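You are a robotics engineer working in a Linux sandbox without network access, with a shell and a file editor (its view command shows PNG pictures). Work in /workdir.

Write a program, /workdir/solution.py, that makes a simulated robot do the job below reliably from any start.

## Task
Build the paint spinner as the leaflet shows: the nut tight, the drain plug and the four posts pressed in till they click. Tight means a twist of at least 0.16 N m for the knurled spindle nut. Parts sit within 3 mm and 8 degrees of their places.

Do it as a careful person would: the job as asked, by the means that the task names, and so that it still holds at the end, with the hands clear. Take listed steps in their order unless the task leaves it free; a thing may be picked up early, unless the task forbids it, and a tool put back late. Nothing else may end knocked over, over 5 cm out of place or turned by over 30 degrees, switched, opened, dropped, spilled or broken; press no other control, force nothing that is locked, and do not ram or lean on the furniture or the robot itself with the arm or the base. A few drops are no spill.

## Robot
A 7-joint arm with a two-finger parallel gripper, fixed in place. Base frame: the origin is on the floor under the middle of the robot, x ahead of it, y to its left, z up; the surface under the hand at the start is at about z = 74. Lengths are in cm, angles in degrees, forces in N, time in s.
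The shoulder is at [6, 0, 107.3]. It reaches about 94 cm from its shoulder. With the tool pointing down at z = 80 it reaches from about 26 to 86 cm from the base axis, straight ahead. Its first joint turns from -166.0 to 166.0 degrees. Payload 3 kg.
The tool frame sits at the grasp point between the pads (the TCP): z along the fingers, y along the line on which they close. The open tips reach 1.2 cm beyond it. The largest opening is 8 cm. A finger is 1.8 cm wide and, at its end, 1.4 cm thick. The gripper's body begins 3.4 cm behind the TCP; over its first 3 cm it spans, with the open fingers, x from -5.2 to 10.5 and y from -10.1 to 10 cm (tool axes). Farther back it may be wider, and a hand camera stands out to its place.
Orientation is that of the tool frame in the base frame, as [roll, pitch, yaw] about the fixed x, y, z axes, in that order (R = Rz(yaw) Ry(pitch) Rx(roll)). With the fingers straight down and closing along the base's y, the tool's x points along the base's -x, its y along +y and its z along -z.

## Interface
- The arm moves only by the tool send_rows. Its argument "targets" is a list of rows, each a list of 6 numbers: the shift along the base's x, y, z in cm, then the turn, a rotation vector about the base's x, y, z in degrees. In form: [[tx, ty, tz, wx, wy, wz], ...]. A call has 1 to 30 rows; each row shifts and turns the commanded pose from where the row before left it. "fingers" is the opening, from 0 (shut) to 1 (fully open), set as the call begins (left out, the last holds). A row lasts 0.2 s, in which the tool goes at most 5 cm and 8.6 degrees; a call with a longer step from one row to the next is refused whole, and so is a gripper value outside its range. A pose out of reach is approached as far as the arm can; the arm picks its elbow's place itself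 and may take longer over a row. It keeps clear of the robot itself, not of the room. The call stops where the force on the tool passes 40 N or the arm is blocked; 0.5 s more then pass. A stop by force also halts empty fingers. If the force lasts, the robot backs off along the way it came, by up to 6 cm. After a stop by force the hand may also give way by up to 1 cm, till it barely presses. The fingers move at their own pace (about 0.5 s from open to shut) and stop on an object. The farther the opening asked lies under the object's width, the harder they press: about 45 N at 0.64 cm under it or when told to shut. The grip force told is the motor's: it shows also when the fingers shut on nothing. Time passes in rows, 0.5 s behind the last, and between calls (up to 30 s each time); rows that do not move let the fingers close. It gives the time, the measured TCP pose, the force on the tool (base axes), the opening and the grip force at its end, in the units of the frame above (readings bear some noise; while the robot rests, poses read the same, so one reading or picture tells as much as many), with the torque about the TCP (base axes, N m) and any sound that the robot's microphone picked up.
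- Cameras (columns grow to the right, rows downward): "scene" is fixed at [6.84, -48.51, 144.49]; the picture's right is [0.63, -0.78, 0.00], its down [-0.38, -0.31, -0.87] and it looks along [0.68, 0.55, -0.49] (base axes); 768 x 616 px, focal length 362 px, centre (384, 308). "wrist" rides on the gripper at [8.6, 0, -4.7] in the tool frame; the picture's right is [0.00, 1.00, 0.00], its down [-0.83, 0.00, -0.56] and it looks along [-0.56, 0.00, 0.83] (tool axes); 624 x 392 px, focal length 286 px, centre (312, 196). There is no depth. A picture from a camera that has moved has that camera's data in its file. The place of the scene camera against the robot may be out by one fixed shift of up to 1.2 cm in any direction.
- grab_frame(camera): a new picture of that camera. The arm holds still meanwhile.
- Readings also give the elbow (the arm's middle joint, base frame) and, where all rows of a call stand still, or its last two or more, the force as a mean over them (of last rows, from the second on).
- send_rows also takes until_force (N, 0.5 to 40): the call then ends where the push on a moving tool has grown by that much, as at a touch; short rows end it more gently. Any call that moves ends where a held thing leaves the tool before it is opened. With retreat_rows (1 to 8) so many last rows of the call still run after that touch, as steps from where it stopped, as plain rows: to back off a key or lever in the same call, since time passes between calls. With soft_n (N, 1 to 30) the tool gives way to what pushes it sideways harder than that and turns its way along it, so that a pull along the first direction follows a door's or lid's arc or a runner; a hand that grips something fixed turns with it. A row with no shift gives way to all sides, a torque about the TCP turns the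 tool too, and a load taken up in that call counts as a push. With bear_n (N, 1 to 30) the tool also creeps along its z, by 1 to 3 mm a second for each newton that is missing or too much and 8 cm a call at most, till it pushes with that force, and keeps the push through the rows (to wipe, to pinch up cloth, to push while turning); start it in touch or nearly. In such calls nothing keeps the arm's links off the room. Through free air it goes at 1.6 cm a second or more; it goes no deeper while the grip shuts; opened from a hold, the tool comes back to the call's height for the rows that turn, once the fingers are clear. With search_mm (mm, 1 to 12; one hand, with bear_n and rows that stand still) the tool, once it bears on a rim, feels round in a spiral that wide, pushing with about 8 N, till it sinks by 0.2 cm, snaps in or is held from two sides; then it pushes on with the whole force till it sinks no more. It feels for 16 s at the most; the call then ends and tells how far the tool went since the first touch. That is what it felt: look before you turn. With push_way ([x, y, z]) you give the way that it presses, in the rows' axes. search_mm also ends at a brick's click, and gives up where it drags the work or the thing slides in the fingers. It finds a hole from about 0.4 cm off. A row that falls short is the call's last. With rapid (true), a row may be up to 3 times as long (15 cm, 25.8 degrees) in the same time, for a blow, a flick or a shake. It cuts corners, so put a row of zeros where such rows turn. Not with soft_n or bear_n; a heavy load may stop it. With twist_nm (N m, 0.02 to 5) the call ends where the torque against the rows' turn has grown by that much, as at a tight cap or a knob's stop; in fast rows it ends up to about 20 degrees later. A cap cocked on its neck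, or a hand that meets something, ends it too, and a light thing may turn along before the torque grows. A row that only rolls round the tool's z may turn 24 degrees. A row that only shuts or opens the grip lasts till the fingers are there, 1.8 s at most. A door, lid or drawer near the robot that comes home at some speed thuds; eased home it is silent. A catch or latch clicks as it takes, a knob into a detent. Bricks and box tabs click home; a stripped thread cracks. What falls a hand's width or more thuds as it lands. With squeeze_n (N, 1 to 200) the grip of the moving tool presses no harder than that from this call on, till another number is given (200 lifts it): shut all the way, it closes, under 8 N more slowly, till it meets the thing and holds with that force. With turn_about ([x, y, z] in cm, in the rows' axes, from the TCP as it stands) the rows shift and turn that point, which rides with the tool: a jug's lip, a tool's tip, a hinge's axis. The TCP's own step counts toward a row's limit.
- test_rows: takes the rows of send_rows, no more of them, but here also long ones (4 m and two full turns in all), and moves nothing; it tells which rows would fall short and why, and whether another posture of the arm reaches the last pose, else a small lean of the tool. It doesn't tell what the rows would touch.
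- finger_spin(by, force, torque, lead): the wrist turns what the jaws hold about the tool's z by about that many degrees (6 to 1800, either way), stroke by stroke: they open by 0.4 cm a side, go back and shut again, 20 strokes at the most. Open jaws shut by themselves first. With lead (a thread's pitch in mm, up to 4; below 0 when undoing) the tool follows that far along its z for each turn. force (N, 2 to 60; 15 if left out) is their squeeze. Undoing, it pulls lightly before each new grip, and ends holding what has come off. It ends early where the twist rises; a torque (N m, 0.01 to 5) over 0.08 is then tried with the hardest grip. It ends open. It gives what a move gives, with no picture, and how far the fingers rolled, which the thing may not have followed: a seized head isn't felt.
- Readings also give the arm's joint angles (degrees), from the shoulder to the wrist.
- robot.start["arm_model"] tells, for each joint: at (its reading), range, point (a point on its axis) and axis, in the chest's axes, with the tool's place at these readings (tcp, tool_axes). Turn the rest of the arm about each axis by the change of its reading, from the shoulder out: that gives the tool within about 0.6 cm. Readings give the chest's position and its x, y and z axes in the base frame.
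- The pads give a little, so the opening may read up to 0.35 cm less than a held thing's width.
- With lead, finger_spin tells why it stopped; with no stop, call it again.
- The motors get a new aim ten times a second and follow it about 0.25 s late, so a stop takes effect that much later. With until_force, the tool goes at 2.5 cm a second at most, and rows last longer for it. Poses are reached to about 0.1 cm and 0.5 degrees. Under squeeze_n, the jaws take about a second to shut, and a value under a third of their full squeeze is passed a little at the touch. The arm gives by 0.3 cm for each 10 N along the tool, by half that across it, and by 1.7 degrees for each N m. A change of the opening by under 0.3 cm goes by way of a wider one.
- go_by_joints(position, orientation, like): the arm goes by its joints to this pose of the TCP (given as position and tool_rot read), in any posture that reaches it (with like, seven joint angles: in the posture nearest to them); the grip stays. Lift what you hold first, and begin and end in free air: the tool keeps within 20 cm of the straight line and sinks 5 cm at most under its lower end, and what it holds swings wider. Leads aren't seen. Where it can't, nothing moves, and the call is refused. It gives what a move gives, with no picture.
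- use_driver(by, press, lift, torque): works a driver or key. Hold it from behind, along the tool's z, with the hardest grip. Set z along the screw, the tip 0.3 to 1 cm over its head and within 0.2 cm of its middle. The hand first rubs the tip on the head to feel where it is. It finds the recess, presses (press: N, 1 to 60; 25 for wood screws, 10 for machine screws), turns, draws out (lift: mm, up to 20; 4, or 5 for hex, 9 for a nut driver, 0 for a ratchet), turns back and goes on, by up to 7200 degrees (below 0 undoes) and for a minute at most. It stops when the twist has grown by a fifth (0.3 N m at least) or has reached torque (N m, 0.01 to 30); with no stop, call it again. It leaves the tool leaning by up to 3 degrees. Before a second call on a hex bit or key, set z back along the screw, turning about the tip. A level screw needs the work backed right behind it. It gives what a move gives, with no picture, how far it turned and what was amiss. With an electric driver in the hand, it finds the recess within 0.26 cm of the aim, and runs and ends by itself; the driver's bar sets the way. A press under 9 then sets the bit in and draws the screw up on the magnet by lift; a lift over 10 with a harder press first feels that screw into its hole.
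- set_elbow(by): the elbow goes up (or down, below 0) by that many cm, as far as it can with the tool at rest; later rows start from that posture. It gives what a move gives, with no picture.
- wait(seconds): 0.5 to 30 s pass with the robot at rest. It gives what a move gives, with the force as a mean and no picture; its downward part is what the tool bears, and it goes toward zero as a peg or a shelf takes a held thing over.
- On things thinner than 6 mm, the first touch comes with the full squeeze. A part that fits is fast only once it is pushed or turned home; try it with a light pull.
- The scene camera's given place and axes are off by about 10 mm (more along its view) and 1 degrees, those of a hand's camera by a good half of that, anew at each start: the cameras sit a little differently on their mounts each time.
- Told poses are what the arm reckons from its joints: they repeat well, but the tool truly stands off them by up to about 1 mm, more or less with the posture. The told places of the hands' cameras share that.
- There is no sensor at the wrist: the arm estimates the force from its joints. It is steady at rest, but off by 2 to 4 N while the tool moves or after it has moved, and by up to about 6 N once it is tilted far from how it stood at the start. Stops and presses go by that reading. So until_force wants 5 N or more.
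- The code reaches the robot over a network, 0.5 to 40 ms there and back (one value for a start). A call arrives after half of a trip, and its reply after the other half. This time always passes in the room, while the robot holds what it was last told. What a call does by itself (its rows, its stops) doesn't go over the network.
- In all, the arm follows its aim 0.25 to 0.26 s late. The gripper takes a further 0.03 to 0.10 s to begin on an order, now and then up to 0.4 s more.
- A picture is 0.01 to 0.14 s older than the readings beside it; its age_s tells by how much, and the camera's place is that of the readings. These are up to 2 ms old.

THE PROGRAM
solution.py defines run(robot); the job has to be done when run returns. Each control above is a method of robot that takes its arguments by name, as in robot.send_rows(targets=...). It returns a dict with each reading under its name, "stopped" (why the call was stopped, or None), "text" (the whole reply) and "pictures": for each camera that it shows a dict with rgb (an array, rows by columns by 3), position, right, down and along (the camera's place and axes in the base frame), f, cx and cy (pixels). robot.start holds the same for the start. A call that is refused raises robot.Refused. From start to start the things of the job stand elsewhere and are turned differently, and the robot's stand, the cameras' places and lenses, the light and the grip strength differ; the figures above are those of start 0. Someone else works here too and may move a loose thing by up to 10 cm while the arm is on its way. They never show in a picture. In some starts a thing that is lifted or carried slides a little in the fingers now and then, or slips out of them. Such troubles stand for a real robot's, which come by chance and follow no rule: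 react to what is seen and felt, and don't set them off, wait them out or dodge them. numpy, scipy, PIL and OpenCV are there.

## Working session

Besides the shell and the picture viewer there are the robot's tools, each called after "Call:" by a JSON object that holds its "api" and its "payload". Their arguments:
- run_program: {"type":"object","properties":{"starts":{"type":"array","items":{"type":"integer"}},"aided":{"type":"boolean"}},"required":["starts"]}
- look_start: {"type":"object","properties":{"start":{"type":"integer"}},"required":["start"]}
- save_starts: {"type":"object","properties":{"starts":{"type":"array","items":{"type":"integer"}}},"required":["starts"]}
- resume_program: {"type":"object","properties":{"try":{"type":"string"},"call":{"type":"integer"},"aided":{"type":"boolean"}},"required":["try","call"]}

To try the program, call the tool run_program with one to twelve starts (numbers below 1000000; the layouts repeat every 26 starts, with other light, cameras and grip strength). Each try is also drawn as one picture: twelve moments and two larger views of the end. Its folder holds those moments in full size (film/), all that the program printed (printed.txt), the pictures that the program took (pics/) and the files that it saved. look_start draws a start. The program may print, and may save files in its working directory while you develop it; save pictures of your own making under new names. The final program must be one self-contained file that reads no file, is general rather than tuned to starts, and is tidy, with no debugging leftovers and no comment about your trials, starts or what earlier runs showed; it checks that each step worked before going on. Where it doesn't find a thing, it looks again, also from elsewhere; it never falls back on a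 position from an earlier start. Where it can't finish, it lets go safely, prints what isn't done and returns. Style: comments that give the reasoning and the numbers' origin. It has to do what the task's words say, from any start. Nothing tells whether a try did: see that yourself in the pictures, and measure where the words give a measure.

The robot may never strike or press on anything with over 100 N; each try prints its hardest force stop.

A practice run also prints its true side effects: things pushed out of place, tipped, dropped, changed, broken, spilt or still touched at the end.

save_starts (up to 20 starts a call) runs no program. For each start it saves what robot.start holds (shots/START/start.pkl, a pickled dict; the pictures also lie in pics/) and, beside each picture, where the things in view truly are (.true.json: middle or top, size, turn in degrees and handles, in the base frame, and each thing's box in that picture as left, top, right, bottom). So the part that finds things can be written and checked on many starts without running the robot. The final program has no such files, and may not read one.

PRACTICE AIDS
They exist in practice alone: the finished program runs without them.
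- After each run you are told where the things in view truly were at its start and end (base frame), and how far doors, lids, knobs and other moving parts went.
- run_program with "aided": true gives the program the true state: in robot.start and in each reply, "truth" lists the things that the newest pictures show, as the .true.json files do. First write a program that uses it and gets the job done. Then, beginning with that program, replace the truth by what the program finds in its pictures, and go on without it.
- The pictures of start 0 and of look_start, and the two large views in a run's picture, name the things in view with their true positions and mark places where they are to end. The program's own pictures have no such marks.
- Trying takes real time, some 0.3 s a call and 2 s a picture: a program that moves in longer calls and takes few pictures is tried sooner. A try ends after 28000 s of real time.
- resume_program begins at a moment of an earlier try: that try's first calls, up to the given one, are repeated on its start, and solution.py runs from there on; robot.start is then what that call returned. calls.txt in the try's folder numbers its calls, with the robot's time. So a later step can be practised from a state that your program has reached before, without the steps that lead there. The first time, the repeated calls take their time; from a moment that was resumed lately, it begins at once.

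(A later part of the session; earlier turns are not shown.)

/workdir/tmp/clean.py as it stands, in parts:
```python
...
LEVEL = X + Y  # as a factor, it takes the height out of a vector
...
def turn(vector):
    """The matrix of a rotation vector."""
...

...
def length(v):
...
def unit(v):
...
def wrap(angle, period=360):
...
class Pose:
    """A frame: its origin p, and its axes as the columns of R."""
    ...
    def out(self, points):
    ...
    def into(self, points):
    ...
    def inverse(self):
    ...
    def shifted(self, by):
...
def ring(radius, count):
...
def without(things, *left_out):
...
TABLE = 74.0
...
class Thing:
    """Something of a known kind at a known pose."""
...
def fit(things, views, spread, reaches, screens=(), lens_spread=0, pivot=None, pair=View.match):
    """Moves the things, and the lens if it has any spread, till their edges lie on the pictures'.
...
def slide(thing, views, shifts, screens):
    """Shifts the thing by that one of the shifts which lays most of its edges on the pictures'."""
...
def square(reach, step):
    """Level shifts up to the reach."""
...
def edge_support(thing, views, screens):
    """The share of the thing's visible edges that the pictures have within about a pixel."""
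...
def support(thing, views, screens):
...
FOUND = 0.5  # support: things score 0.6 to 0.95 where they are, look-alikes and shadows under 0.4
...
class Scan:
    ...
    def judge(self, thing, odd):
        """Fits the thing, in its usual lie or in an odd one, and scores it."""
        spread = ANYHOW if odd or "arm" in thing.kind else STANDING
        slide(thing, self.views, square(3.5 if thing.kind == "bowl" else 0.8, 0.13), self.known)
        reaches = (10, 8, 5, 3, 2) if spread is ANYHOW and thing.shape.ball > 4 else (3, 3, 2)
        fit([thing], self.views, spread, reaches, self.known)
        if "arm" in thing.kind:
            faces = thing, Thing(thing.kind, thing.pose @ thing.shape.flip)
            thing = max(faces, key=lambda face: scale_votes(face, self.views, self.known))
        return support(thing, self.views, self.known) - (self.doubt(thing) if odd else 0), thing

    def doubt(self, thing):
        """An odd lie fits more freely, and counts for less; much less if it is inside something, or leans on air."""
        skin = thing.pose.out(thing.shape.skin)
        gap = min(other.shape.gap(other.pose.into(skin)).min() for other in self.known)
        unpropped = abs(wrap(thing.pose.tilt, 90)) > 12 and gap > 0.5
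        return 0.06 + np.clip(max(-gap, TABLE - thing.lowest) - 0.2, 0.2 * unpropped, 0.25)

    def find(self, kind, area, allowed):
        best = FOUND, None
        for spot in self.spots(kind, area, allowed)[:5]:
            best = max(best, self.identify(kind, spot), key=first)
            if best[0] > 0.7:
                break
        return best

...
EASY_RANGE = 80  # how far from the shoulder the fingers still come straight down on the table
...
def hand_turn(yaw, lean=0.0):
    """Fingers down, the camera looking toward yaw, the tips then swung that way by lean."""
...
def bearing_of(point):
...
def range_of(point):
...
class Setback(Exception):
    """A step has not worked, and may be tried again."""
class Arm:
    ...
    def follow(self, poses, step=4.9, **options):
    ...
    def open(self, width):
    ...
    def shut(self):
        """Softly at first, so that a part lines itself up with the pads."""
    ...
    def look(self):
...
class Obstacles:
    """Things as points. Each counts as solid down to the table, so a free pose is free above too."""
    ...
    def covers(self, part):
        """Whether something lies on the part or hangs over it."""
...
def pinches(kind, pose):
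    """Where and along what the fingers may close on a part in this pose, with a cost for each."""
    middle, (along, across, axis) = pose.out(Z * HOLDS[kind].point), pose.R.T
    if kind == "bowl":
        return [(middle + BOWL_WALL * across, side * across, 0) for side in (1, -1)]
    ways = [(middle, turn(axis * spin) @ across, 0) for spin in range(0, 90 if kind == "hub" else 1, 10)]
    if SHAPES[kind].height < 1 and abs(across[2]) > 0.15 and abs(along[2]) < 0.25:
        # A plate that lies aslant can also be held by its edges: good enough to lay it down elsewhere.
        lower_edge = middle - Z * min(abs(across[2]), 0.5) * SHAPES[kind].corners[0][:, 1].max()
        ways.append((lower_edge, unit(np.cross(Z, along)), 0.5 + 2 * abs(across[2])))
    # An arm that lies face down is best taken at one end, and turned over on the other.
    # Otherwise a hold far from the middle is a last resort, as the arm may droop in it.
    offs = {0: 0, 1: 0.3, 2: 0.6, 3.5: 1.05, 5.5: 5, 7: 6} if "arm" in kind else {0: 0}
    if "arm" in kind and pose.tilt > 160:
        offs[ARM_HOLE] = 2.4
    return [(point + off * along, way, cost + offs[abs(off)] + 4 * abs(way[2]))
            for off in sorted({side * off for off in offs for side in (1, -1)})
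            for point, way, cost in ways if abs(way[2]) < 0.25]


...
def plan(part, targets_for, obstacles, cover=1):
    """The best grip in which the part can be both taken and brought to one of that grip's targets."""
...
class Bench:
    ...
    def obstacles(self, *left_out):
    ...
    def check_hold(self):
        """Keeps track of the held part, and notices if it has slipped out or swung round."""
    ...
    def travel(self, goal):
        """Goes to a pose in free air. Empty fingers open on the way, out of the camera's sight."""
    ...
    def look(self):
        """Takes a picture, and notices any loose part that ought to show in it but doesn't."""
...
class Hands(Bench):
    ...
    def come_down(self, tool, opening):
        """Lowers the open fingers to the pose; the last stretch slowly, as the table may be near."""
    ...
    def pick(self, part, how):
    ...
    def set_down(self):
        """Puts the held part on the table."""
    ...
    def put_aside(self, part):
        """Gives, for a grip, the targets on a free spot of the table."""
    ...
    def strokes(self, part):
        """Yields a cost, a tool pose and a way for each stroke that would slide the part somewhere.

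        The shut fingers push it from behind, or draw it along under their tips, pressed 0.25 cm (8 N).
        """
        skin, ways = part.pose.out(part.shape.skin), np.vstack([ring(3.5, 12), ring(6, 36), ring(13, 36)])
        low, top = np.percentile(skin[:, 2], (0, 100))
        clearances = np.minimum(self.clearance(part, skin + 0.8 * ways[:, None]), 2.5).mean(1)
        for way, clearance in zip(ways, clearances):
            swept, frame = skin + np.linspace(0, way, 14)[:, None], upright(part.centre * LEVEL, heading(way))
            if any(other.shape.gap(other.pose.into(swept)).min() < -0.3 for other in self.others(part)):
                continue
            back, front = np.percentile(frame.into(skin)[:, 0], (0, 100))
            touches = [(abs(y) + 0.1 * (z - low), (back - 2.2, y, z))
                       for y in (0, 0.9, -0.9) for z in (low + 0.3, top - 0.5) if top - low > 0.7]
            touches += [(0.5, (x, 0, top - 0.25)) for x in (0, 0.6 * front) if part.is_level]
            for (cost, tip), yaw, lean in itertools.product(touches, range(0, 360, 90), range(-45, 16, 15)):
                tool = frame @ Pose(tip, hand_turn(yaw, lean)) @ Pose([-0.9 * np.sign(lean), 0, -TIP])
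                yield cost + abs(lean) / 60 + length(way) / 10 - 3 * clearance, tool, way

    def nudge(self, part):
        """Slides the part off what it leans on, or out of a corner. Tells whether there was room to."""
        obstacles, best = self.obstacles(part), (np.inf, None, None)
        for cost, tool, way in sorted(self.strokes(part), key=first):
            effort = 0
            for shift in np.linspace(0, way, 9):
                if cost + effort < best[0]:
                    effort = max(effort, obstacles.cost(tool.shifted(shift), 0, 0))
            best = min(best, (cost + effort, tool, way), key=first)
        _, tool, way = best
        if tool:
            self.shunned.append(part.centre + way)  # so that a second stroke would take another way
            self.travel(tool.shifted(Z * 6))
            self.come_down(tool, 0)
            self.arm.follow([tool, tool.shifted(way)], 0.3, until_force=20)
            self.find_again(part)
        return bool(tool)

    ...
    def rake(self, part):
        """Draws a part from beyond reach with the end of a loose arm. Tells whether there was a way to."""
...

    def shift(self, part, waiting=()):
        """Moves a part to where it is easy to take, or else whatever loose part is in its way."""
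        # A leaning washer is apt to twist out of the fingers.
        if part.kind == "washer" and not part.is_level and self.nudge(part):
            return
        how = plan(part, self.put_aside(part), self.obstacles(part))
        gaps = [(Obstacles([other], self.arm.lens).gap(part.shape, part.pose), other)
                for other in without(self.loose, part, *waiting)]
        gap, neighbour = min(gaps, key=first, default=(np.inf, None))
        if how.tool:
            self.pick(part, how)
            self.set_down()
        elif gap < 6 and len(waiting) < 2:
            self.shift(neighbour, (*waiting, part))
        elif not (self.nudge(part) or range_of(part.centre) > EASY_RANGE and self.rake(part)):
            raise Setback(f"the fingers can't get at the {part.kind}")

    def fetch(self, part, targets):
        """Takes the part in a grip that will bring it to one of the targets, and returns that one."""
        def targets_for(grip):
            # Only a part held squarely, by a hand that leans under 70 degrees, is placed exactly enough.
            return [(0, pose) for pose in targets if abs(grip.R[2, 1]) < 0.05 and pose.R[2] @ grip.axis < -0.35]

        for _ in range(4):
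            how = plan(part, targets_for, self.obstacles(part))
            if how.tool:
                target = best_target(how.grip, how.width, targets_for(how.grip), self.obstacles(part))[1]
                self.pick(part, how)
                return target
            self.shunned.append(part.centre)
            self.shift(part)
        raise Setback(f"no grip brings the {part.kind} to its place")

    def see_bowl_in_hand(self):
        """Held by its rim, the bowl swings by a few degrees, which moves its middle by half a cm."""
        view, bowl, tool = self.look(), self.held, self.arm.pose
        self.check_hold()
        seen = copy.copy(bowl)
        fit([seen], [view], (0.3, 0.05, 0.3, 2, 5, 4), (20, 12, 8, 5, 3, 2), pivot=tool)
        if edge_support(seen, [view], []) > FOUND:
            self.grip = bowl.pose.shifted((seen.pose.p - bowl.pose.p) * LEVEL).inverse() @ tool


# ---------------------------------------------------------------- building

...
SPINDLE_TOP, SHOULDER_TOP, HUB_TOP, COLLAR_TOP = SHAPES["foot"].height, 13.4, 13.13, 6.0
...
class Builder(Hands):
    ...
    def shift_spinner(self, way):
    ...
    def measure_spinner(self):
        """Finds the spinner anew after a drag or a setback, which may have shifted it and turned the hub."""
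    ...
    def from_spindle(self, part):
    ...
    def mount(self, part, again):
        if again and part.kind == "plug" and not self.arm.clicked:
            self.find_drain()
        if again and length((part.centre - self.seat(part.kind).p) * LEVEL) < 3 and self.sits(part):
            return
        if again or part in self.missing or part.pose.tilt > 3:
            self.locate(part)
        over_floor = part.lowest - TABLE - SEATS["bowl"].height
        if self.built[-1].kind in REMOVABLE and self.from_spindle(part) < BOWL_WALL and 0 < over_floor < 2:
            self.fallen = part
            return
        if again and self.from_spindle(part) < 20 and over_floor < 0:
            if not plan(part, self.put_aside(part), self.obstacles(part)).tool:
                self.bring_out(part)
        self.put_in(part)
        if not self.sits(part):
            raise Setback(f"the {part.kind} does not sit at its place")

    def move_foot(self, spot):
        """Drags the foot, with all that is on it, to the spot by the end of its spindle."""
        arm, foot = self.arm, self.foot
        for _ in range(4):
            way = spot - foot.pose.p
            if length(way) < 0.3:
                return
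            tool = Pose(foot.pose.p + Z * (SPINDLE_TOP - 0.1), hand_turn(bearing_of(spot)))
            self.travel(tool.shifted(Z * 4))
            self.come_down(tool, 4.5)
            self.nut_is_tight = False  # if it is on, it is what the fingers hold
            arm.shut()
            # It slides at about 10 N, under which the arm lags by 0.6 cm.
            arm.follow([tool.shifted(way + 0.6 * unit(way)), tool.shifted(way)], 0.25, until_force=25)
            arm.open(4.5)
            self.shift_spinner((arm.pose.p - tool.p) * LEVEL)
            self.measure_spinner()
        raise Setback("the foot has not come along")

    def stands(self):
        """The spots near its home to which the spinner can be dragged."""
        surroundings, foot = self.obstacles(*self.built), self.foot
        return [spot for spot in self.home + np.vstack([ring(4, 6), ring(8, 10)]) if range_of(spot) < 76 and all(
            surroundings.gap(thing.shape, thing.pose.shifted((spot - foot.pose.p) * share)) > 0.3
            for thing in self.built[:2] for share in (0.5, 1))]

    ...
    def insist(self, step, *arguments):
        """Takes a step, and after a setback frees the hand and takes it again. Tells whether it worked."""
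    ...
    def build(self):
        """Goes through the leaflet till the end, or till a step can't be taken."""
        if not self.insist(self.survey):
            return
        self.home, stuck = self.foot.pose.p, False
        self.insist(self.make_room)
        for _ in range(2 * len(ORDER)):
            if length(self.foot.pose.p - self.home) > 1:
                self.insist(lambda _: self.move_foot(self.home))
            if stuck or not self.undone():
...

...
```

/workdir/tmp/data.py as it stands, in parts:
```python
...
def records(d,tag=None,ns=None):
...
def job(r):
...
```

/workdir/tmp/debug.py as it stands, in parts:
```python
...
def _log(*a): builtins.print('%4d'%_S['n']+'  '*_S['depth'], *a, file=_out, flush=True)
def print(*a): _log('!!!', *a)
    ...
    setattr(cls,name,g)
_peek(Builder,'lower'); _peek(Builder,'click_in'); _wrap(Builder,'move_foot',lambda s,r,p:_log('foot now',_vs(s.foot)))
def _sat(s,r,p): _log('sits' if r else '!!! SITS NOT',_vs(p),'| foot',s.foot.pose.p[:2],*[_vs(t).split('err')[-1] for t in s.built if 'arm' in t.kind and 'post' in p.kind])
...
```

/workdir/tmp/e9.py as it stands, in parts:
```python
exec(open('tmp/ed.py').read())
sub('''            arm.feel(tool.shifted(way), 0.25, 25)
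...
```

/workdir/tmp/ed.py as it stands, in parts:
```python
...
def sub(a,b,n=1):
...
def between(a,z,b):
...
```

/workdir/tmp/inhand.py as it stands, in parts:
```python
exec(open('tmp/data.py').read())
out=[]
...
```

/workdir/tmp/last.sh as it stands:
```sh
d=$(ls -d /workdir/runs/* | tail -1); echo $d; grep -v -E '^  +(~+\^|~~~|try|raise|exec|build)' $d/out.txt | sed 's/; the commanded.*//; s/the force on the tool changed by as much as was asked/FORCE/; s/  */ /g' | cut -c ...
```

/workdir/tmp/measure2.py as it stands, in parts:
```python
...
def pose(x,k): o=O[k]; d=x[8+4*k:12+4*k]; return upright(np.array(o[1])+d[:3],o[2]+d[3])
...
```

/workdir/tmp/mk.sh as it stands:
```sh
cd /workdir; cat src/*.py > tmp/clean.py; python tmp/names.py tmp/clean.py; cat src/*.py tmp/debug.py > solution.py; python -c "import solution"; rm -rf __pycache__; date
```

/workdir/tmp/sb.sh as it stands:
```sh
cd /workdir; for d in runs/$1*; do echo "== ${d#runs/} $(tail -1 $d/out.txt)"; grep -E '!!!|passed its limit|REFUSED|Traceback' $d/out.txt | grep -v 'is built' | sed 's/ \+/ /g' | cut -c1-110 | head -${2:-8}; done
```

```bash
cd /workdir && python - <<'E'
exec(open('tmp/ed.py').read())
# in-hand look
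between('    def see_bowl_in_hand(self):','# ---------------------------------------------------------------- building','''    def see_in_hand(self):
        """Corrects the grip by how far the held part has slid or swung between the pads."""
        view, part, tool = self.look(), self.held, self.arm.pose
        self.check_hold()
        seen, unmoved = copy.copy(part), copy.copy(part)
        if part.kind == "bowl":
            # Held by its rim, it always swings by a few degrees, which moves its middle by half a cm.
            fit([seen], [view], (0.3, 0.05, 0.3, 2, 5, 4), (20, 12, 8, 5, 3, 2), pivot=tool)
            moved = edge_support(seen, [view], []) > FOUND
        else:
            slide(seen, [view], square(1.3, 0.05) @ tool.R[:, [0, 2, 1]].T, self.built)
            fit([seen], [view], (0.3, 0.1, 0.3, 1, 10, 1), (6, 4, 3, 2), self.built, pivot=tool)
            fit([unmoved], [view], (0.1, 0.1, 0.1, 1, 3, 1), (4, 3, 2), self.built, pivot=tool)
            # One picture tells the place to 0.3 cm, so only a clear slide counts.
            moved = (length((seen.centre - part.centre) * LEVEL) > 0.4 and
                     support(seen, [view], self.built) > max(FOUND, support(unmoved, [view], self.built) + 0.2))
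        if moved:
            self.grip = part.pose.shifted((seen.pose.p - part.pose.p) * LEVEL).inverse() @ tool


''')
sub('''        if kind == "bowl":
            self.see_bowl_in_hand()''','''        if kind not in ("plug", "washer"):  # too little of those shows between the fingers
            self.see_in_hand()''')
# doubt
sub('''support(thing, self.views, self.known) - (self.doubt(thing) if odd else 0), thing''','''support(thing, self.views, self.known) - self.doubt(thing, odd), thing''')
between('    def doubt(self, thing):','    def find(self, kind, area','''    def doubt(self, thing, odd):
        """What speaks against a find: it is inside something, leans on air, or has been fitted more freely."""
        skin = thing.pose.out(thing.shape.skin)
        gap = min(other.shape.gap(other.pose.into(skin)).min() for other in self.known)
        doubt = 0.5 * (gap < -0.8)  # deeper than two things' errors add up to
        if odd:
            unpropped = abs(wrap(thing.pose.tilt, 90)) > 12 and gap > 0.5
            doubt += 0.06 + np.clip(max(-gap, TABLE - thing.lowest) - 0.2, 0.2 * unpropped, 0.25)
        return doubt

''')
# strokes along the part
sub('''        skin, ways = part.pose.out(part.shape.skin), np.vstack([ring(3.5, 12), ring(6, 36), ring(13, 36)])
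''','''        skin = part.pose.out(part.shape.skin)
        ways = np.vstack([ring(3.5, 12), ring(6, 36), ring(13, 36)]) @ turn(-Z * part.pose.yaw)
''')
between('''        obstacles, best = self.obstacles(part), (np.inf, None, None)''','''            best = min(best, (cost + effort, tool, way), key=first)''','''        obstacles, targets_for, best = self.obstacles(part), self.put_aside(part), (np.inf, None, None)

        @functools.cache
        def is_dead_end(*way):
            return not plan(Thing(part.kind, part.pose.shifted(0.8 * np.array(way))), targets_for, obstacles).tool

        for cost, tool, way in sorted(self.strokes(part), key=first):
            effort = 0
            for shift in np.linspace(0, way, 9):
                if cost + effort < best[0]:
                    effort = max(effort, obstacles.cost(tool.shifted(shift), 0, 0))
            if cost + effort < best[0]:
                effort += 5 * is_dead_end(*way)
''')
between('    def shift(self, part, waiting=()):','    def fetch(self, part, targets):','''    def hindrance(self, part, neighbours):
        """The neighbour that is most in the way, if the part could be taken but for its neighbours."""
        how = plan(part, self.put_aside(part), self.obstacles(part, *neighbours))

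        def room(other):
            obstacle = Obstacles([other], self.arm.lens)
            return -np.inf if obstacle.covers(part) else obstacle.room(how.tool, how.opening, how.width)

        return how.tool and min(neighbours, key=room, default=None)

    def shift(self, part, waiting=()):
        """Moves a part to where it is easy to take, or else whatever loose part is in its way."""
        # A leaning washer is apt to twist out of the fingers.
        if part.kind == "washer" and not part.is_level and self.nudge(part):
            return
        how = plan(part, self.put_aside(part), self.obstacles(part))
        if how.tool:
            self.pick(part, how)
            self.set_down()
            return
        gaps = {other: Obstacles([other], self.arm.lens).gap(part.shape, part.pose)
                for other in without(self.loose, part, *waiting) if len(waiting) < 2}
        neighbours = [other for other in sorted(gaps, key=gaps.get) if gaps[other] < 8]
        neighbour = self.hindrance(part, neighbours)
        if not neighbour:
            if self.nudge(part) or range_of(part.centre) > EASY_RANGE and self.rake(part):
                return
            if not neighbours or gaps[neighbours[0]] > 4:
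                raise Setback(f"the fingers can't get at the {part.kind}")
        self.shift(neighbour or neighbours[0], (*waiting, part))

''')
sub('''        ways.append((lower_edge, unit(np.cross(Z, along)), 0.5 + 2 * abs(across[2])))
''','''        ways.append((lower_edge, unit(np.cross(Z, along)), 0.5 + 2 * abs(across[2])))
        if abs(across[2]) > 0.95:
            ways.append((middle + Z * 0.5, axis, 3.5))  # on edge in a slot of the stand, only its top is free
''')
between('''        arm, foot = self.arm, self.foot
        for _ in range(4):''','    def stands(self):','''        arm, foot, lag = self.arm, self.foot, 0.4  # it slides at 5 to 12 N, under which the arm gives
        for _ in range(4):
            way = spot - foot.pose.p
            if length(way) < within:
                return
            tool = Pose(foot.pose.p + Z * (SPINDLE_TOP - 0.1), hand_turn(bearing_of(spot)))
            self.travel(tool.shifted(Z * 4))
            self.come_down(tool, 4.5)
            self.nut_is_tight = False  # if it is on, it is what the fingers hold
            arm.shut()
            arm.follow([tool.shifted(way + lag * unit(way)), tool.shifted(way)], 0.25, until_force=25)
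            arm.open(4.5)
            self.shift_spinner((arm.pose.p - tool.p) * LEVEL)
            self.measure_spinner()
            lag = np.clip(lag + 0.7 * (spot - foot.pose.p) @ unit(way), 0, 0.8)
        if length(spot - foot.pose.p) > 1:
            raise Setback("the foot has not come along")

''')
sub('def move_foot(self, spot):','def move_foot(self, spot, within=1.0):')
sub('self.insist(lambda _: self.move_foot(self.home))','self.insist(lambda _: self.move_foot(self.home, 0.3))')
sub("lambda s,r,p:_log('foot now'","lambda s,r,*p:_log('foot now'")
sub('if again and self.from_spindle(part) < 20 and over_floor < 0:','if again and self.from_spindle(part) < 24 and over_floor < 0:')
E
sh tmp/mk.sh; sed -n '/def gap(self, points/,/^    def /p' src/b_shape.py; grep -nE 'inspected red arm|bring_out' runs/039_start53/out.txt runs/039_start60/out.txt | cut -c1-120 | awk 'NR<8 || /bring/' | head -20
cat > tmp/q.py <<'E'
exec(open('tmp/data.py').read())
class Stop(Exception): pass
for d,n,k in eval(sys.argv[1]):
    r=list(records(d,ns=range(n-6,n+1)))[-1]; j=job(r); j.home=j.foot.pose.p; part=[p for p in j.loose+j.missing if p.kind==k][0]
    t=time.time(); how=plan(part,j.put_aside(part),j.obstacles(part)); print(d,n,part.centre,round(part.pose.tilt),round(part.pose.yaw),'foot',j.foot.pose.p,'plan %.1f'%how.cost,'%.1fs'%(time.time()-t))
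    def stop(g): raise Stop(g)
    j.travel=stop
    try: print(j.nudge(part))
    except Stop as e:
        g=e.args[0]; way=j.shunned[-1]-part.centre; print('  nudge',g.p-6*Z,g.axis,way,'then %.1f'%plan(Thing(k,part.pose.shifted(.8*way)),j.put_aside(part),j.obstacles(part)).cost,'%.1fs'%(time.time()-t))
E
OMP_NUM_THREADS=1 python tmp/q.py '[("044_start113",324,"yellow arm"),("044_start113",403,"yellow arm"),("044_start113",525,"yellow arm"),("044_start113",702,"yellow arm"),("044_start120",333,"bearing")]'
```

```text
undefined: [] unused: []
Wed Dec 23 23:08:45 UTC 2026
    def gap(self, points):
        """About how far the points are from the solid; below 0 inside it."""
        best = np.full(points.shape[:-1], np.inf)
        for k, solid in enumerate(self.solids):
            gap = np.maximum(*self.prism_gap(solid, points))
            for bore, count in self.bores:
                if k < count:
                    gap = np.maximum(gap, -self.prism_gap(bore, points)[0])
            best = np.minimum(best, gap)
        return best

    def height(self):
runs/039_start53/out.txt:78: 429   inspected red arm true [51.2, 52.5, 74.4] err [ 0.03  0.01 -0.01] tilt 0/0 yaw -0
runs/039_start53/out.txt:79: 429   bring_out red arm
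runs/039_start53/out.txt:93: 513       inspected red arm true [41.2, 44.2, 74.4] err [-0.  0. -0.] tilt 0/0 yaw -0
runs/039_start53/out.txt:124:1055   inspected red arm true [45.3, 64.2, 79.7] err [0.07 0.   0.02] tilt 162/162 yaw 0
runs/039_start60/out.txt:8:  68   bring_out red post
runs/039_start60/out.txt:84: 464   inspected red arm true [70.5, 24.7, 74.4] err [-0.07  0.14  0.02] tilt 0/0 yaw 0
runs/039_start60/out.txt:85: 464   bring_out red arm
runs/039_start60/out.txt:117: 623   bring_out red arm
044_start113 324 [57.53 49.16 75.43] 90 47 foot [43.11 61.59 74.  ] plan inf 0.8s
  nudge [48.22 42.19 77.51] [ 0.  0. -1.] [4.8 3.6 0. ] then 15.9 3.4s
044_start113 403 [57.52 49.13 75.44] 90 47 foot [41.34 65.31 74.  ] plan 13.9 7.0s
  nudge [48.21 42.16 77.54] [ 0.  0. -1.] [4.8 3.6 0. ] then 13.9 21.2s
044_start113 525 [58.09 49.07 75.13] 31 45 foot [41.34 65.31 74.  ] plan inf 0.4s
  nudge [66.76 57.75 77.1 ] [ 0.18  0.18 -0.97] [-9.19 -9.2   0.  ] then 9.3 7.1s
044_start113 702 [58.06 49.13 74.84] 20 45 foot [41.34 65.31 74.  ] plan inf 0.5s
  nudge [49.79 40.85 75.43] [ 0.  0. -1.] [9.19 9.19 0.  ] then inf 4.3s
044_start120 333 [ 48.57 -60.46  75.58] 87 -144 foot [ 61.49 -36.04  74.  ] plan inf 1.1s
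  nudge [ 45.9  -57.86  77.78] [ 0.  0. -1.] [ 4.3  -4.18  0.  ] then 5.6 22.4s
```

```bash
cd /workdir && python tmp/res.py 044_start113 324 'go(2)'
```

```text
undefined: [] unused: []
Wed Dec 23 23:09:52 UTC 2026
```

Call:
{"api": "resume_program", "payload": {"try": "044_start113", "call": 324, "aided": true}}

```text
start 113: the program ran to its end; ended at 872 s after 216 calls; force stops 0; side effects: none; picture: runs/045_start113/film.png
truly, at the start (base frame, cm): splash bowl middle [20.4, 76.8, 76.5], turned -111.0 degrees; spacer sleeve middle [80.9, 26.3, 74.7], turned 83.0 degrees; ball bearing middle [67.5, 24.0, 74.5], turned -5.0 degrees; paint shield middle [51.5, 24.9, 74.6], turned 84.0 degrees; spinner hub middle [31.1, 35.2, 75.6], turned -59.0 degrees; wide washer middle [63.2, 27.7, 74.1], turned -45.0 degrees; red spinner arm middle [60.0, 46.1, 75.8], turned 52.0 degrees; yellow spinner arm middle [63.8, 41.5, 75.8], turned 45.0 degrees; drain plug middle [27.3, 51.4, 75.3], turned -12.0 degrees; red canvas post middle [41.0, 29.7, 76.0], turned 10.0 degrees; red canvas post middle [32.1, 54.1, 76.0], turned 92.0 degrees; yellow canvas post middle [78.7, 48.1, 75.6], turned 72.0 degrees; yellow canvas post middle [67.8, 61.8, 75.6], turned 175.0 degrees; knurled spindle nut middle [72.2, 37.4, 74.7], turned -14.0 degrees; cast spinner foot middle [43.1, 61.5, 81.4], turned -45.0 degrees
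truly, at the end (base frame, cm): splash bowl middle [43.1, 61.9, 78.5], turned -45.0 degrees; spacer sleeve middle [43.2, 61.9, 80.9], turned -29.0 degrees; paint shield middle [43.2, 61.9, 83.3], turned 139.0 degrees; spinner hub middle [43.2, 61.9, 85.6], turned -45.0 degrees; wide washer middle [43.2, 61.9, 87.3], turned -15.0 degrees; red spinner arm middle [43.3, 61.9, 86.0], turned 135.0 degrees; yellow spinner arm middle [43.2, 61.9, 86.8], turned 45.0 degrees; drain plug middle [36.5, 55.3, 77.3], turned -143.0 degrees; red canvas post middle [41.0, 29.7, 76.0], turned 10.0 degrees; red canvas post middle [32.1, 54.1, 76.0], turned 92.0 degrees; yellow canvas post middle [78.7, 48.1, 75.6], turned 72.0 degrees; yellow canvas post middle [67.8, 61.8, 75.6], turned 175.0 degrees; knurled spindle nut middle [72.2, 37.4, 74.7], turned -14.0 degrees; cast spinner foot middle [43.2, 61.9, 81.4], turned -45.0 degrees
```

```bash
cd /workdir && sh tmp/last.sh | grep -vE 'support|set_down|LOSE|seek' | cut -c1-120 | head -40; python tmp/res.py 039_start53 429 'go(2)'
```

```text
/workdir/runs/045_start113
 7 mount yellow arm 1
 14 inspected yellow arm true [57.5, 49.1, 75.4] err [0.03 0.03 0.06] tilt 90/90 yaw -0
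 14 bring_out yellow arm
 30 foot now foot true [41.1, 64.3, 81.4] err [ 0.09 -0.03 0.05] tilt 0/0
 30 shift yellow arm
 30 pick yellow arm cost 14.4 lean 5/90 play 1.8 at [56.11 47.62 76.81]
 63 inspected yellow arm true [8.5, 68.9, 74.4] err [0. 0.08 0.07] tilt 2/0 yaw -0
 63 pick yellow arm cost 0.3 lean 2/0 play 1.8 at [ 8.48 68.98 75.45]
 73 !!! Setback: the fingers missed the yellow arm.
 82 mount yellow arm 2
 99 inspected yellow arm true [0.5, 74.5, 74.4] err [0.02 0.08 0.06] tilt 0/0 yaw 0
 99 pick yellow arm cost 0.3 lean 0/0 play 1.8 at [ 0.52 74.58 75.38]
 118 grip: held yellow arm true [41.2, 64.2, 89.8] err [-0.02 0.09 0.06] tilt 0/1 yaw 0
 126 sits yellow arm true [41.2, 64.2, 86.8] err [-0.02 0.08 0. ] tilt 0/0 yaw -0 | foot [41.19 64.27]
 142 foot now foot true [43.2, 61.9, 81.4] err [0.05 0. 0.05] tilt 0/0
 142 mount washer 0
 142 pick washer cost 0.0 lean 0/0 play 1.8 at [63.15 27.71 75.39]
 150 ~ send_rows [63.06, 27.69, 75.23] F [-1.8, 0.8, 2.4] w 4.61 stopped in row 12: FORCE
 161 ~ send_rows [54.75, 48.06, 87.29] F [-0.1, 1.4, 3.3] w 0.0 stopped in row 8: the held thing left the tool
 161 !!! Setback: the washer slipped out of the fingers.
 170 mount washer 1
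 186 inspected washer true [57.3, 43.9, 74.1] err [-0. 0.08 0. ] tilt 0/0
 186 pick washer cost 0.1 lean 2/2 play 1.8 at [57.28 43.95 75.43]
 193 ~ send_rows [57.28, 43.94, 75.26] F [-1.8, 0.0, 2.8] w 4.58 stopped in row 10: FORCE
 206 grip: held washer true [43.3, 61.9, 89.6] err [-0.03 -0.02 0.04] tilt 0/0
 214 sits washer true [43.2, 61.9, 87.3] err [0.05 0. 0. ] tilt 0/0 | foot [43.25 61.9 ]
 216 !!! Not done: nut not in place, red post not in place, red post not in place, yellow post not in place, yellow post
 216 END clock 872.3 cpu 43 pictures 45
undefined: [] unused: []
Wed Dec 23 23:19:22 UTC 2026
```

Call:
{"api": "resume_program", "payload": {"try": "039_start53", "call": 429, "aided": true}}

```text
start 53: the program ran to its end; ended at 950 s after 195 calls; force stops 0; side effects: none; picture: runs/046_start53/film.png
truly, at the start (base frame, cm): splash bowl middle [11.8, 80.3, 76.5], turned -48.0 degrees; spacer sleeve middle [70.0, 36.5, 74.7], turned 96.0 degrees; ball bearing middle [51.8, 51.0, 74.5], turned -146.0 degrees; paint shield middle [66.0, 15.2, 74.6], turned -123.0 degrees; spinner hub middle [47.8, 29.3, 75.6], turned 146.0 degrees; wide washer middle [66.3, 25.9, 74.1], turned -49.0 degrees; red spinner arm middle [58.4, 43.2, 75.8], turned 46.0 degrees; yellow spinner arm middle [65.6, 43.0, 75.8], turned 44.0 degrees; drain plug middle [35.8, 34.2, 75.3], turned 90.0 degrees; red canvas post middle [23.2, 65.7, 76.0], turned -134.0 degrees; red canvas post middle [57.1, 47.3, 74.7], turned -123.0 degrees; yellow canvas post middle [29.9, 63.9, 75.6], turned -99.0 degrees; yellow canvas post middle [85.6, 34.4, 75.6], turned 23.0 degrees; knurled spindle nut middle [56.0, 14.6, 74.7], turned 121.0 degrees
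truly, at the end (base frame, cm): splash bowl middle [43.0, 61.3, 78.5], turned -46.0 degrees; spacer sleeve middle [43.1, 61.3, 80.9], turned 30.0 degrees; paint shield middle [43.0, 61.3, 83.3], turned -64.0 degrees; spinner hub middle [43.1, 61.4, 85.6], turned 132.0 degrees; wide washer middle [66.3, 25.9, 74.1], turned -49.0 degrees; red spinner arm middle [43.1, 61.4, 86.0], turned 132.0 degrees; yellow spinner arm middle [43.0, 61.4, 86.8], turned 42.0 degrees; drain plug middle [36.2, 54.8, 77.3], turned 139.0 degrees; red canvas post middle [23.2, 65.7, 76.0], turned -134.0 degrees; red canvas post middle [57.1, 47.3, 74.7], turned -123.0 degrees; yellow canvas post middle [29.9, 63.9, 75.6], turned -99.0 degrees; yellow canvas post middle [85.6, 34.4, 75.6], turned 23.0 degrees; cast spinner foot middle [43.1, 61.3, 81.4], turned -46.0 degrees
```

```bash
cd /workdir && sh tmp/last.sh | grep -vE 'support|set_down|LOSE|seek' | cut -c1-120 | head -40
```

```text
/workdir/runs/046_start53
 7 mount red arm 1
 14 inspected red arm true [51.2, 52.5, 74.4] err [0.03 0.01 0.01] tilt 0/0 yaw -0
 14 bring_out red arm
 23 ~ send_rows [44.31, 63.18, 88.87] F [1.4, 1.4, 1.9] w 0.0 stopped in row 10: the held thing left the tool
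 39 ~ send_rows [44.25, 63.23, 88.81] F [0.3, 0.5, 0.9] w 0.0 stopped in row 9: the held thing left the tool
 55 ~ send_rows [44.45, 63.74, 88.79] F [-0.6, 0.7, 1.9] w 0.0 stopped in row 10: the held thing left the tool
 71 ~ send_rows [45.4, 65.69, 88.76] F [0.6, 1.2, 1.3] w 0.0 stopped in row 18: the held thing left the tool
 79 foot now foot true [44.6, 64.3, 81.4] err [0.02 0.08 0.05] tilt 0/0
 79 shift red arm
 79 nudge red arm
 84 ~ send_rows [47.33, 48.3, 76.31] F [-0.1, 0.8, 1.8] w 0.0 stopped in row 5: FORCE
 101 inspected red arm true [42.9, 42.9, 74.4] err [ 0.04 0.03 -0. ] tilt 0/0 yaw -0
 101 pick red arm cost 0.6 lean 0/0 play 1.8 at [42.28 42.17 75.35]
 119 grip: held red arm true [44.7, 64.4, 89.9] err [-0.05 -0.02 -0.06] tilt 0/0 yaw -0
 128 sits red arm true [44.6, 64.3, 86.0] err [-0.01 -0.01 0. ] tilt 0/0 yaw 0 | foot [44.62 64.38]
 136 ~ send_rows [43.7, 62.47, 88.73] F [1.0, 2.2, 2.4] w 0.0 stopped in row 10: the held thing left the tool
 161 foot now foot true [43.1, 61.3, 81.4] err [-0.18 -0.08 0.05] tilt 0/0
 161 mount yellow arm 0
 161 pick yellow arm cost 0.2 lean 0/0 play 1.8 at [65.65 42.99 76.76]
 179 grip: held yellow arm true [42.9, 61.2, 89.9] err [0. 0. 0.02] tilt 0/0 yaw -1
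 180 ~ send_rows [42.89, 61.26, 88.54] F [0.8, 1.4, 3.5] w 2.73 stopped in row 15: FORCE
 182 ~ send_rows [42.89, 61.26, 88.51] F [0.3, 1.2, 3.9] w 2.73 stopped in row 4: FORCE
 184 ~ send_rows [42.95, 61.09, 88.51] F [1.9, 0.8, 4.7] w 2.73 stopped in row 5: FORCE
 193 sits yellow arm true [43.0, 61.4, 86.8] err [ 0. -0.07 0. ] tilt 0/0 yaw -0 | foot [42.92 61.22]
 195 !!! Not done: washer not in place, nut not in place, red post not in place, red post not in place, yellow post not 
 195 END clock 949.8 cpu 16 pictures 40
```

```bash
cd /workdir; rm -rf tmp/src_046; cp -r src tmp/src_046; sh tmp/mk.sh; cat tmp/drops.py >> solution.py
```

```text
undefined: [] unused: []
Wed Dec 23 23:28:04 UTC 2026
```

Call:
{"api": "run_program", "payload": {"starts": [121,122,127,128,136,138], "aided": true}}

```text
start 121: the program ran to its end; ended at 1626 s after 953 calls; force stops 1, the hardest at 40 N; side effects: none; picture: runs/047_start121/film.png
truly, at the start (base frame, cm): splash bowl middle [53.2, 37.2, 76.5], turned -107.0 degrees; spacer sleeve middle [48.1, -4.2, 74.7], turned 83.0 degrees; ball bearing middle [48.7, -31.5, 74.5], turned 96.0 degrees; paint shield middle [77.0, -31.4, 74.6], turned -150.0 degrees; spinner hub middle [47.8, -24.5, 75.6], turned -121.0 degrees; wide washer middle [68.4, -28.6, 74.1], turned -69.0 degrees; red spinner arm middle [72.4, -14.3, 75.8], turned -5.0 degrees; yellow spinner arm middle [69.5, -20.8, 75.8], turned 0.0 degrees; drain plug middle [54.8, 5.2, 75.3], turned 65.0 degrees; red canvas post middle [57.7, -24.4, 76.0], turned 90.0 degrees; red canvas post middle [78.1, -2.7, 76.0], turned -78.0 degrees; yellow canvas post middle [56.2, -10.8, 75.6], turned 163.0 degrees; yellow canvas post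 middle [94.1, -11.4, 75.6], turned -30.0 degrees; knurled spindle nut middle [53.6, -0.4, 74.7], turned -60.0 degrees; cast spinner foot middle [69.0, 8.0, 81.4], turned -90.0 degrees
truly, at the end (base frame, cm): splash bowl middle [69.2, 7.8, 78.5], turned -92.0 degrees; paint shield middle [69.1, 7.9, 83.3], turned -141.0 degrees; spinner hub middle [69.2, 7.9, 85.6], turned -178.0 degrees; wide washer middle [69.2, 7.9, 87.3], turned -65.0 degrees; red spinner arm middle [69.2, 7.9, 86.0], turned 91.0 degrees; yellow spinner arm middle [69.2, 7.9, 86.8], turned 1.0 degrees; drain plug middle [59.8, 8.2, 77.3], turned -115.0 degrees; red canvas post middle [69.2, -0.1, 87.7], turned -147.0 degrees; red canvas post middle [69.1, 15.9, 87.7], turned 163.0 degrees; yellow canvas post middle [77.2, 8.1, 88.1], turned 146.0 degrees; yellow canvas post middle [61.2, 7.7, 88.1], turned 86.0 degrees; knurled spindle nut middle [69.1, 7.9, 88.2], turned -110.0 degrees; cast spinner foot middle [69.1, 7.9, 81.4], turned -98.0 degrees

start 122: the program ran to its end; ended at 1947 s after 1207 calls; force stops 0; side effects: none; picture: runs/047_start122/film.png
truly, at the start (base frame, cm): splash bowl middle [62.7, 45.8, 76.5], turned 147.0 degrees; spacer sleeve middle [81.7, -3.2, 74.7], turned -138.0 degrees; ball bearing middle [72.1, -38.7, 74.5], turned -151.0 degrees; paint shield middle [55.1, -10.9, 74.6], turned 168.0 degrees; spinner hub middle [49.0, 17.4, 75.6], turned 28.0 degrees; wide washer middle [78.7, -24.8, 74.1], turned -110.0 degrees; red spinner arm middle [67.0, -4.1, 75.8], turned 3.0 degrees; yellow spinner arm middle [71.0, -11.4, 75.8], turned 4.0 degrees; drain plug middle [55.3, 21.8, 75.3], turned -132.0 degrees; red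 canvas post middle [80.6, -17.8, 76.0], turned 152.0 degrees; red canvas post middle [75.6, 5.0, 74.7], turned -179.0 degrees; yellow canvas post middle [55.9, 4.9, 75.6], turned 148.0 degrees; yellow canvas post middle [86.6, 7.9, 75.6], turned 80.0 degrees; knurled spindle nut middle [61.9, 4.3, 74.7], turned -42.0 degrees
truly, at the end (base frame, cm): splash bowl middle [69.1, 18.0, 78.5], turned -92.0 degrees; spacer sleeve middle [68.9, 18.0, 80.9], turned 179.0 degrees; paint shield middle [69.0, 18.0, 83.3], turned -173.0 degrees; spinner hub middle [69.0, 18.0, 85.6], turned 47.0 degrees; wide washer middle [69.0, 18.0, 87.3], turned -114.0 degrees; red spinner arm middle [69.0, 18.1, 86.0], turned 46.0 degrees; yellow spinner arm middle [69.0, 18.1, 86.8], turned -43.0 degrees; drain plug middle [59.7, 18.3, 77.3], turned -180.0 degrees; red canvas post middle [74.5, 23.9, 87.7], turned 173.0 degrees; red canvas post middle [63.5, 12.3, 87.7], turned 114.0 degrees; yellow canvas post middle [74.8, 12.6, 88.1], turned 77.0 degrees; yellow canvas post middle [63.2, 23.6, 88.1], turned 136.0 degrees; knurled spindle nut middle [69.0, 18.0, 88.2], turned -99.0 degrees; cast spinner foot middle [69.0, 18.0, 81.4], turned -90.0 degrees

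start 127: the program ran to its end; ended at 1772 s after 1106 calls; force stops 0; side effects: none; picture: runs/047_start127/film.png
truly, at the start (base frame, cm): splash bowl middle [69.2, 47.4, 76.5], turned 27.0 degrees; spacer sleeve middle [57.5, -12.5, 74.7], turned 13.0 degrees; ball bearing middle [59.6, -18.0, 74.5], turned -47.0 degrees; paint shield middle [40.6, -25.5, 74.6], turned 120.0 degrees; spinner hub middle [85.7, -34.6, 75.6], turned 170.0 degrees; wide washer middle [61.9, -26.0, 74.1], turned -57.0 degrees; red spinner arm middle [66.7, -3.9, 75.8], turned 2.0 degrees; yellow spinner arm middle [72.9, -12.2, 75.6], turned 16.0 degrees; drain plug middle [60.6, 5.0, 75.3], turned 61.0 degrees; red canvas post middle [53.8, -2.2, 76.0], turned -54.0 degrees; red canvas post middle [41.4, 3.9, 76.0], turned 42.0 degrees; yellow canvas post middle [87.7, -7.8, 75.6], turned -131.0 degrees; yellow canvas post middle [81.3, 14.3, 75.6], turned 84.0 degrees; knurled spindle nut middle [90.4, -2.7, 74.7], turned -71.0 degrees; cast spinner foot middle [69.0, 18.0, 81.4], turned -90.0 degrees
truly, at the end (base frame, cm): splash bowl middle [68.7, 18.3, 78.5], turned -88.0 degrees; spacer sleeve middle [68.8, 18.2, 80.9], turned 169.0 degrees; paint shield middle [68.8, 18.2, 83.3], turned 148.0 degrees; spinner hub middle [68.8, 18.2, 85.6], turned 3.0 degrees; wide washer middle [70.1, 10.8, 76.5], turned -20.0 degrees; red spinner arm middle [68.8, 18.2, 86.0], turned 93.0 degrees; yellow spinner arm middle [68.8, 18.3, 86.8], turned 3.0 degrees; drain plug middle [59.3, 18.0, 77.3], turned 162.0 degrees; red canvas post middle [53.8, -2.2, 76.0], turned -54.0 degrees; red canvas post middle [41.4, 3.9, 76.0], turned 42.0 degrees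; yellow canvas post middle [87.7, -7.8, 75.6], turned -131.0 degrees; yellow canvas post middle [51.0, 36.6, 75.6], turned 124.0 degrees; knurled spindle nut middle [90.4, -2.7, 74.7], turned -71.0 degrees; cast spinner foot middle [68.8, 18.2, 81.4], turned -88.0 degrees

start 128: the program ran to its end; ended at 1687 s after 1111 calls; force stops 0; side effects: none; picture: runs/047_start128/film.png
truly, at the start (base frame, cm): splash bowl middle [56.4, 59.6, 76.5], turned 120.0 degrees; spacer sleeve middle [82.2, -10.3, 74.7], turned 91.0 degrees; ball bearing middle [44.8, 0.2, 74.5], turned -149.0 degrees; paint shield middle [53.8, -10.8, 74.6], turned 157.0 degrees; spinner hub middle [71.9, -3.2, 75.6], turned -103.0 degrees; wide washer middle [74.4, -12.2, 74.1], turned -109.0 degrees; red spinner arm middle [69.2, 10.1, 75.8], turned 3.0 degrees; yellow spinner arm middle [69.5, 4.0, 75.8], turned -8.0 degrees; drain plug middle [53.4, 10.6, 75.3], turned -143.0 degrees; red canvas post middle [46.8, 27.0, 76.0], turned 128.0 degrees; red canvas post middle [52.4, 26.9, 76.0], turned -16.0 degrees; yellow canvas post middle [43.1, 27.3, 75.6], turned -83.0 degrees; yellow canvas post middle [81.3, 11.8, 75.6], turned 67.0 degrees; knurled spindle nut middle [82.7, -2.2, 74.7], turned -53.0 degrees
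truly, at the end (base frame, cm): splash bowl middle [69.0, 32.9, 78.5], turned -92.0 degrees; spacer sleeve middle [69.0, 33.0, 80.9], turned 121.0 degrees; paint shield middle [69.0, 32.9, 83.3], turned -175.0 degrees; spinner hub middle [69.0, 32.9, 85.6], turned -103.0 degrees; wide washer middle [49.8, 49.8, 74.1], turned -36.0 degrees; red spinner arm middle [69.0, 32.9, 86.0], turned 78.0 degrees; yellow spinner arm middle [69.0, 32.9, 86.8], turned 165.0 degrees; red canvas post middle [46.8, 27.0, 76.0], turned 128.0 degrees; red canvas post middle [52.4, 26.9, 76.0], turned -16.0 degrees; yellow canvas post middle [43.1, 27.3, 75.6], turned -83.0 degrees; yellow canvas post middle [81.3, 11.8, 75.6], turned 67.0 degrees

start 136: the program ran to its end; ended at 1339 s after 793 calls; force stops 0; side effects: none; picture: runs/047_start136/film.png
truly, at the start (base frame, cm): splash bowl middle [67.7, 61.6, 76.5], turned 49.0 degrees; spacer sleeve middle [56.6, -4.2, 74.7], turned -163.0 degrees; ball bearing middle [53.6, 9.3, 74.5], turned 26.0 degrees; paint shield middle [87.9, -18.3, 74.6], turned -91.0 degrees; spinner hub middle [64.4, -31.1, 75.6], turned 82.0 degrees; wide washer middle [58.0, -18.9, 74.1], turned -79.0 degrees; red spinner arm middle [69.3, -0.4, 75.8], turned -3.0 degrees; yellow spinner arm middle [70.4, -10.6, 74.4], turned 10.0 degrees; drain plug middle [83.8, 1.5, 75.3], turned -5.0 degrees; red canvas post middle [85.9, 5.3, 76.0], turned 25.0 degrees; red canvas post middle [82.8, 9.5, 76.0], turned 171.0 degrees; yellow canvas post middle [49.1, -4.0, 75.6], turned -56.0 degrees; yellow canvas post middle [80.7, 24.1, 75.6], turned -130.0 degrees; knurled spindle nut middle [44.3, -12.6, 74.7], turned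 45.0 degrees; cast spinner foot middle [69.0, 23.0, 81.4], turned -90.0 degrees
truly, at the end (base frame, cm): splash bowl middle [69.1, 22.9, 78.5], turned -94.0 degrees; spacer sleeve middle [69.0, 23.0, 80.9], turned -142.0 degrees; paint shield middle [69.0, 23.0, 83.3], turned -61.0 degrees; spinner hub middle [69.0, 23.0, 85.6], turned 89.0 degrees; wide washer middle [69.1, 22.9, 87.3], turned -61.0 degrees; red spinner arm middle [69.0, 23.0, 86.0], turned 89.0 degrees; yellow spinner arm middle [69.0, 23.0, 86.8], turned -1.0 degrees; drain plug middle [59.7, 23.5, 77.3], turned -115.0 degrees; red canvas post middle [68.9, 15.0, 87.7], turned 36.0 degrees; red canvas post middle [69.1, 31.0, 87.7], turned 102.0 degrees; yellow canvas post middle [61.0, 23.2, 88.1], turned -36.0 degrees; yellow canvas post middle [77.0, 22.9, 88.1], turned -100.0 degrees; knurled spindle nut middle [69.0, 23.0, 88.2], turned -30.0 degrees; cast spinner foot middle [69.0, 23.0, 81.4], turned -90.0 degrees

start 138: the program ran to its end; ended at 1260 s after 907 calls; force stops 0; side effects: none; picture: runs/047_start138/film.png
truly, at the start (base frame, cm): splash bowl middle [60.5, 63.2, 76.5], turned -93.0 degrees; spacer sleeve middle [44.2, 7.4, 74.7], turned -144.0 degrees; ball bearing middle [59.8, 1.0, 74.5], turned 40.0 degrees; paint shield middle [92.4, 12.7, 74.6], turned 164.0 degrees; spinner hub middle [58.4, -15.9, 75.6], turned -22.0 degrees; wide washer middle [78.8, -0.3, 74.1], turned -75.0 degrees; red spinner arm middle [68.0, 14.6, 75.8], turned 5.0 degrees; yellow spinner arm middle [67.2, 9.0, 75.8], turned 1.0 degrees; drain plug middle [80.4, 14.9, 75.3], turned 94.0 degrees; red canvas post middle [58.3, 33.1, 76.0], turned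 -59.0 degrees; red canvas post middle [52.1, 39.5, 76.0], turned -168.0 degrees; yellow canvas post middle [45.3, 14.3, 75.6], turned -155.0 degrees; yellow canvas post middle [46.8, 38.5, 75.6], turned 150.0 degrees; knurled spindle nut middle [71.6, 1.9, 74.7], turned 37.0 degrees
truly, at the end (base frame, cm): splash bowl middle [68.8, 37.8, 78.5], turned -72.0 degrees; spacer sleeve middle [68.9, 37.9, 80.9], turned 118.0 degrees; ball bearing middle [68.9, 37.9, 82.2], turned 88.0 degrees; spinner hub middle [58.4, -15.9, 75.6], turned -22.0 degrees; wide washer middle [78.8, -0.3, 74.1], turned -75.0 degrees; red spinner arm middle [47.2, -3.2, 74.4], turned -120.0 degrees; yellow spinner arm middle [67.2, 9.0, 75.8], turned 1.0 degrees; drain plug middle [59.9, 35.0, 77.3], turned -8.0 degrees; red canvas post middle [43.8, 47.4, 76.0], turned 1.0 degrees; red canvas post middle [52.1, 39.5, 76.0], turned -168.0 degrees; yellow canvas post middle [45.3, 14.3, 75.6], turned -155.0 degrees; yellow canvas post middle [46.8, 38.5, 75.6], turned 150.0 degrees; knurled spindle nut middle [71.6, 1.9, 74.7], turned 37.0 degrees; cast spinner foot middle [68.9, 37.9, 81.4], turned -73.0 degrees
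```

```bash
cd /workdir; sh tmp/mk.sh; sh tmp/sb.sh 047 40 | grep -v 'slipped out' | cut -c1-100
```

```text
undefined: [] unused: []
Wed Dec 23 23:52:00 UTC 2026
== 047_start121  953 END clock 1626.2 cpu 120 pictures 196
 188 ~ send_rows [68.37, 8.7, 88.82] F [0.2, -1.8, 0.1] w 0.73 stopped in row 30: the force on the t
 347 !!! DROP bearing from foot 30 height 8
 655 !!! DROP red post from foot 14 height 13
 728 !!! DROP red post from foot 22 height 9
 825 !!! DROP yellow post from foot 15 height 13
 898 !!! DROP yellow post from foot 35 height 9
== 047_start122 1207 END clock 1947.0 cpu 129 pictures 236
 147 !!! DROP bowl from foot 30 height 10
 256 !!! DROP plug from foot 13 height 12
 381 !!! DROP bearing from foot 28 height 8
 448 !!! DROP shield from foot 32 height 8
 514 !!! DROP hub from foot 8 height 12
 582 !!! DROP red arm from foot 20 height 8
 680 !!! Setback: the red arm does not go down.
 790 !!! Setback: the red arm does not go down.
 833 !!! Setback: the fingers missed the red arm.
 950 !!! DROP nut from foot 11 height 16
1156 !!! DROP yellow post from foot 20 height 8
== 047_start127 1106 END clock 1771.9 cpu 272 pictures 256
 334 !!! DROP sleeve from foot 20 height 7
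 397 !!! Setback: the fingers missed the bearing.
 437 !!! DROP bearing from foot 12 height 11
 503 !!! DROP shield from foot 31 height 8
 597 !!! DROP red arm from foot 11 height 14
 750 !!! DROP yellow arm from foot 16 height 16
 956 !!! Setback: the washer is no longer where it was.
 980 !!! Setback: the washer is no longer where it was.
1006 !!! Setback: the washer is no longer where it was.
1030 !!! Setback: the washer is no longer where it was.
1055 !!! Setback: the washer is no longer where it was.
1079 !!! Setback: the washer is no longer where it was.
1104 !!! Setback: the washer is no longer where it was.
1106 !!! Not done: washer not in place, nut not in place, red post not in place, red post not in pla
== 047_start128 1111 END clock 1687.0 cpu 391 pictures 357
 197 !!! DROP bearing from foot 20 height 8
 287 !!! DROP hub from foot 26 height 8
 346 !!! DROP red arm from foot 3 height 18
 359 !!! SITS NOT red arm true [71.2, 26.8, 79.2] err [-2.34 6.21 8.22] tilt 0/17 yaw -26 | foot [68
 473 !!! DROP nut from foot 5 height 18
 528 !!! Setback: the yellow arm has moved.
 612 !!! Setback: the yellow arm is not to be seen.
 696 !!! Setback: the yellow arm is not to be seen.
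 777 !!! Setback: the yellow arm is not to be seen.
 860 !!! Setback: the yellow arm is not to be seen.
 943 !!! Setback: the yellow arm is not to be seen.
1026 !!! Setback: the yellow arm is not to be seen.
1109 !!! Setback: the yellow arm is not to be seen.
1111 !!! Not done: red arm not in place, yellow arm not in place, washer not in place, nut not in pl
== 047_start136  793 END clock 1338.7 cpu 81 pictures 158
 111 !!! DROP bowl from foot 13 height 11
 294 !!! DROP bearing from foot 8 height 11
 418 !!! DROP red arm from foot 21 height 8
 541 !!! DROP nut from foot 0 height 19
 555 !!! SITS NOT nut true [67.8, 17.9, 86.6] err [1.2 5.05 2.52] tilt 0/8 | foot [69.01 22.94]
 653 !!! DROP red post from foot 16 height 11
== 047_start138  907 END clock 1260.0 cpu 94 pictures 270
 165 !!! DROP plug from foot 12 height 14
 296 !!! Setback: the shield has swung round in the fingers.
 378 !!! Setback: the shield is not to be seen.
 461 !!! Setback: the shield is not to be seen.
 560 !!! Setback: the shield is not to be seen.
 660 !!! Setback: the shield is not to be seen.
 759 !!! Setback: the shield is not to be seen.
 907 !!! Not done: shield not in place, hub not in place, red arm not in place, yellow arm not in pl
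```

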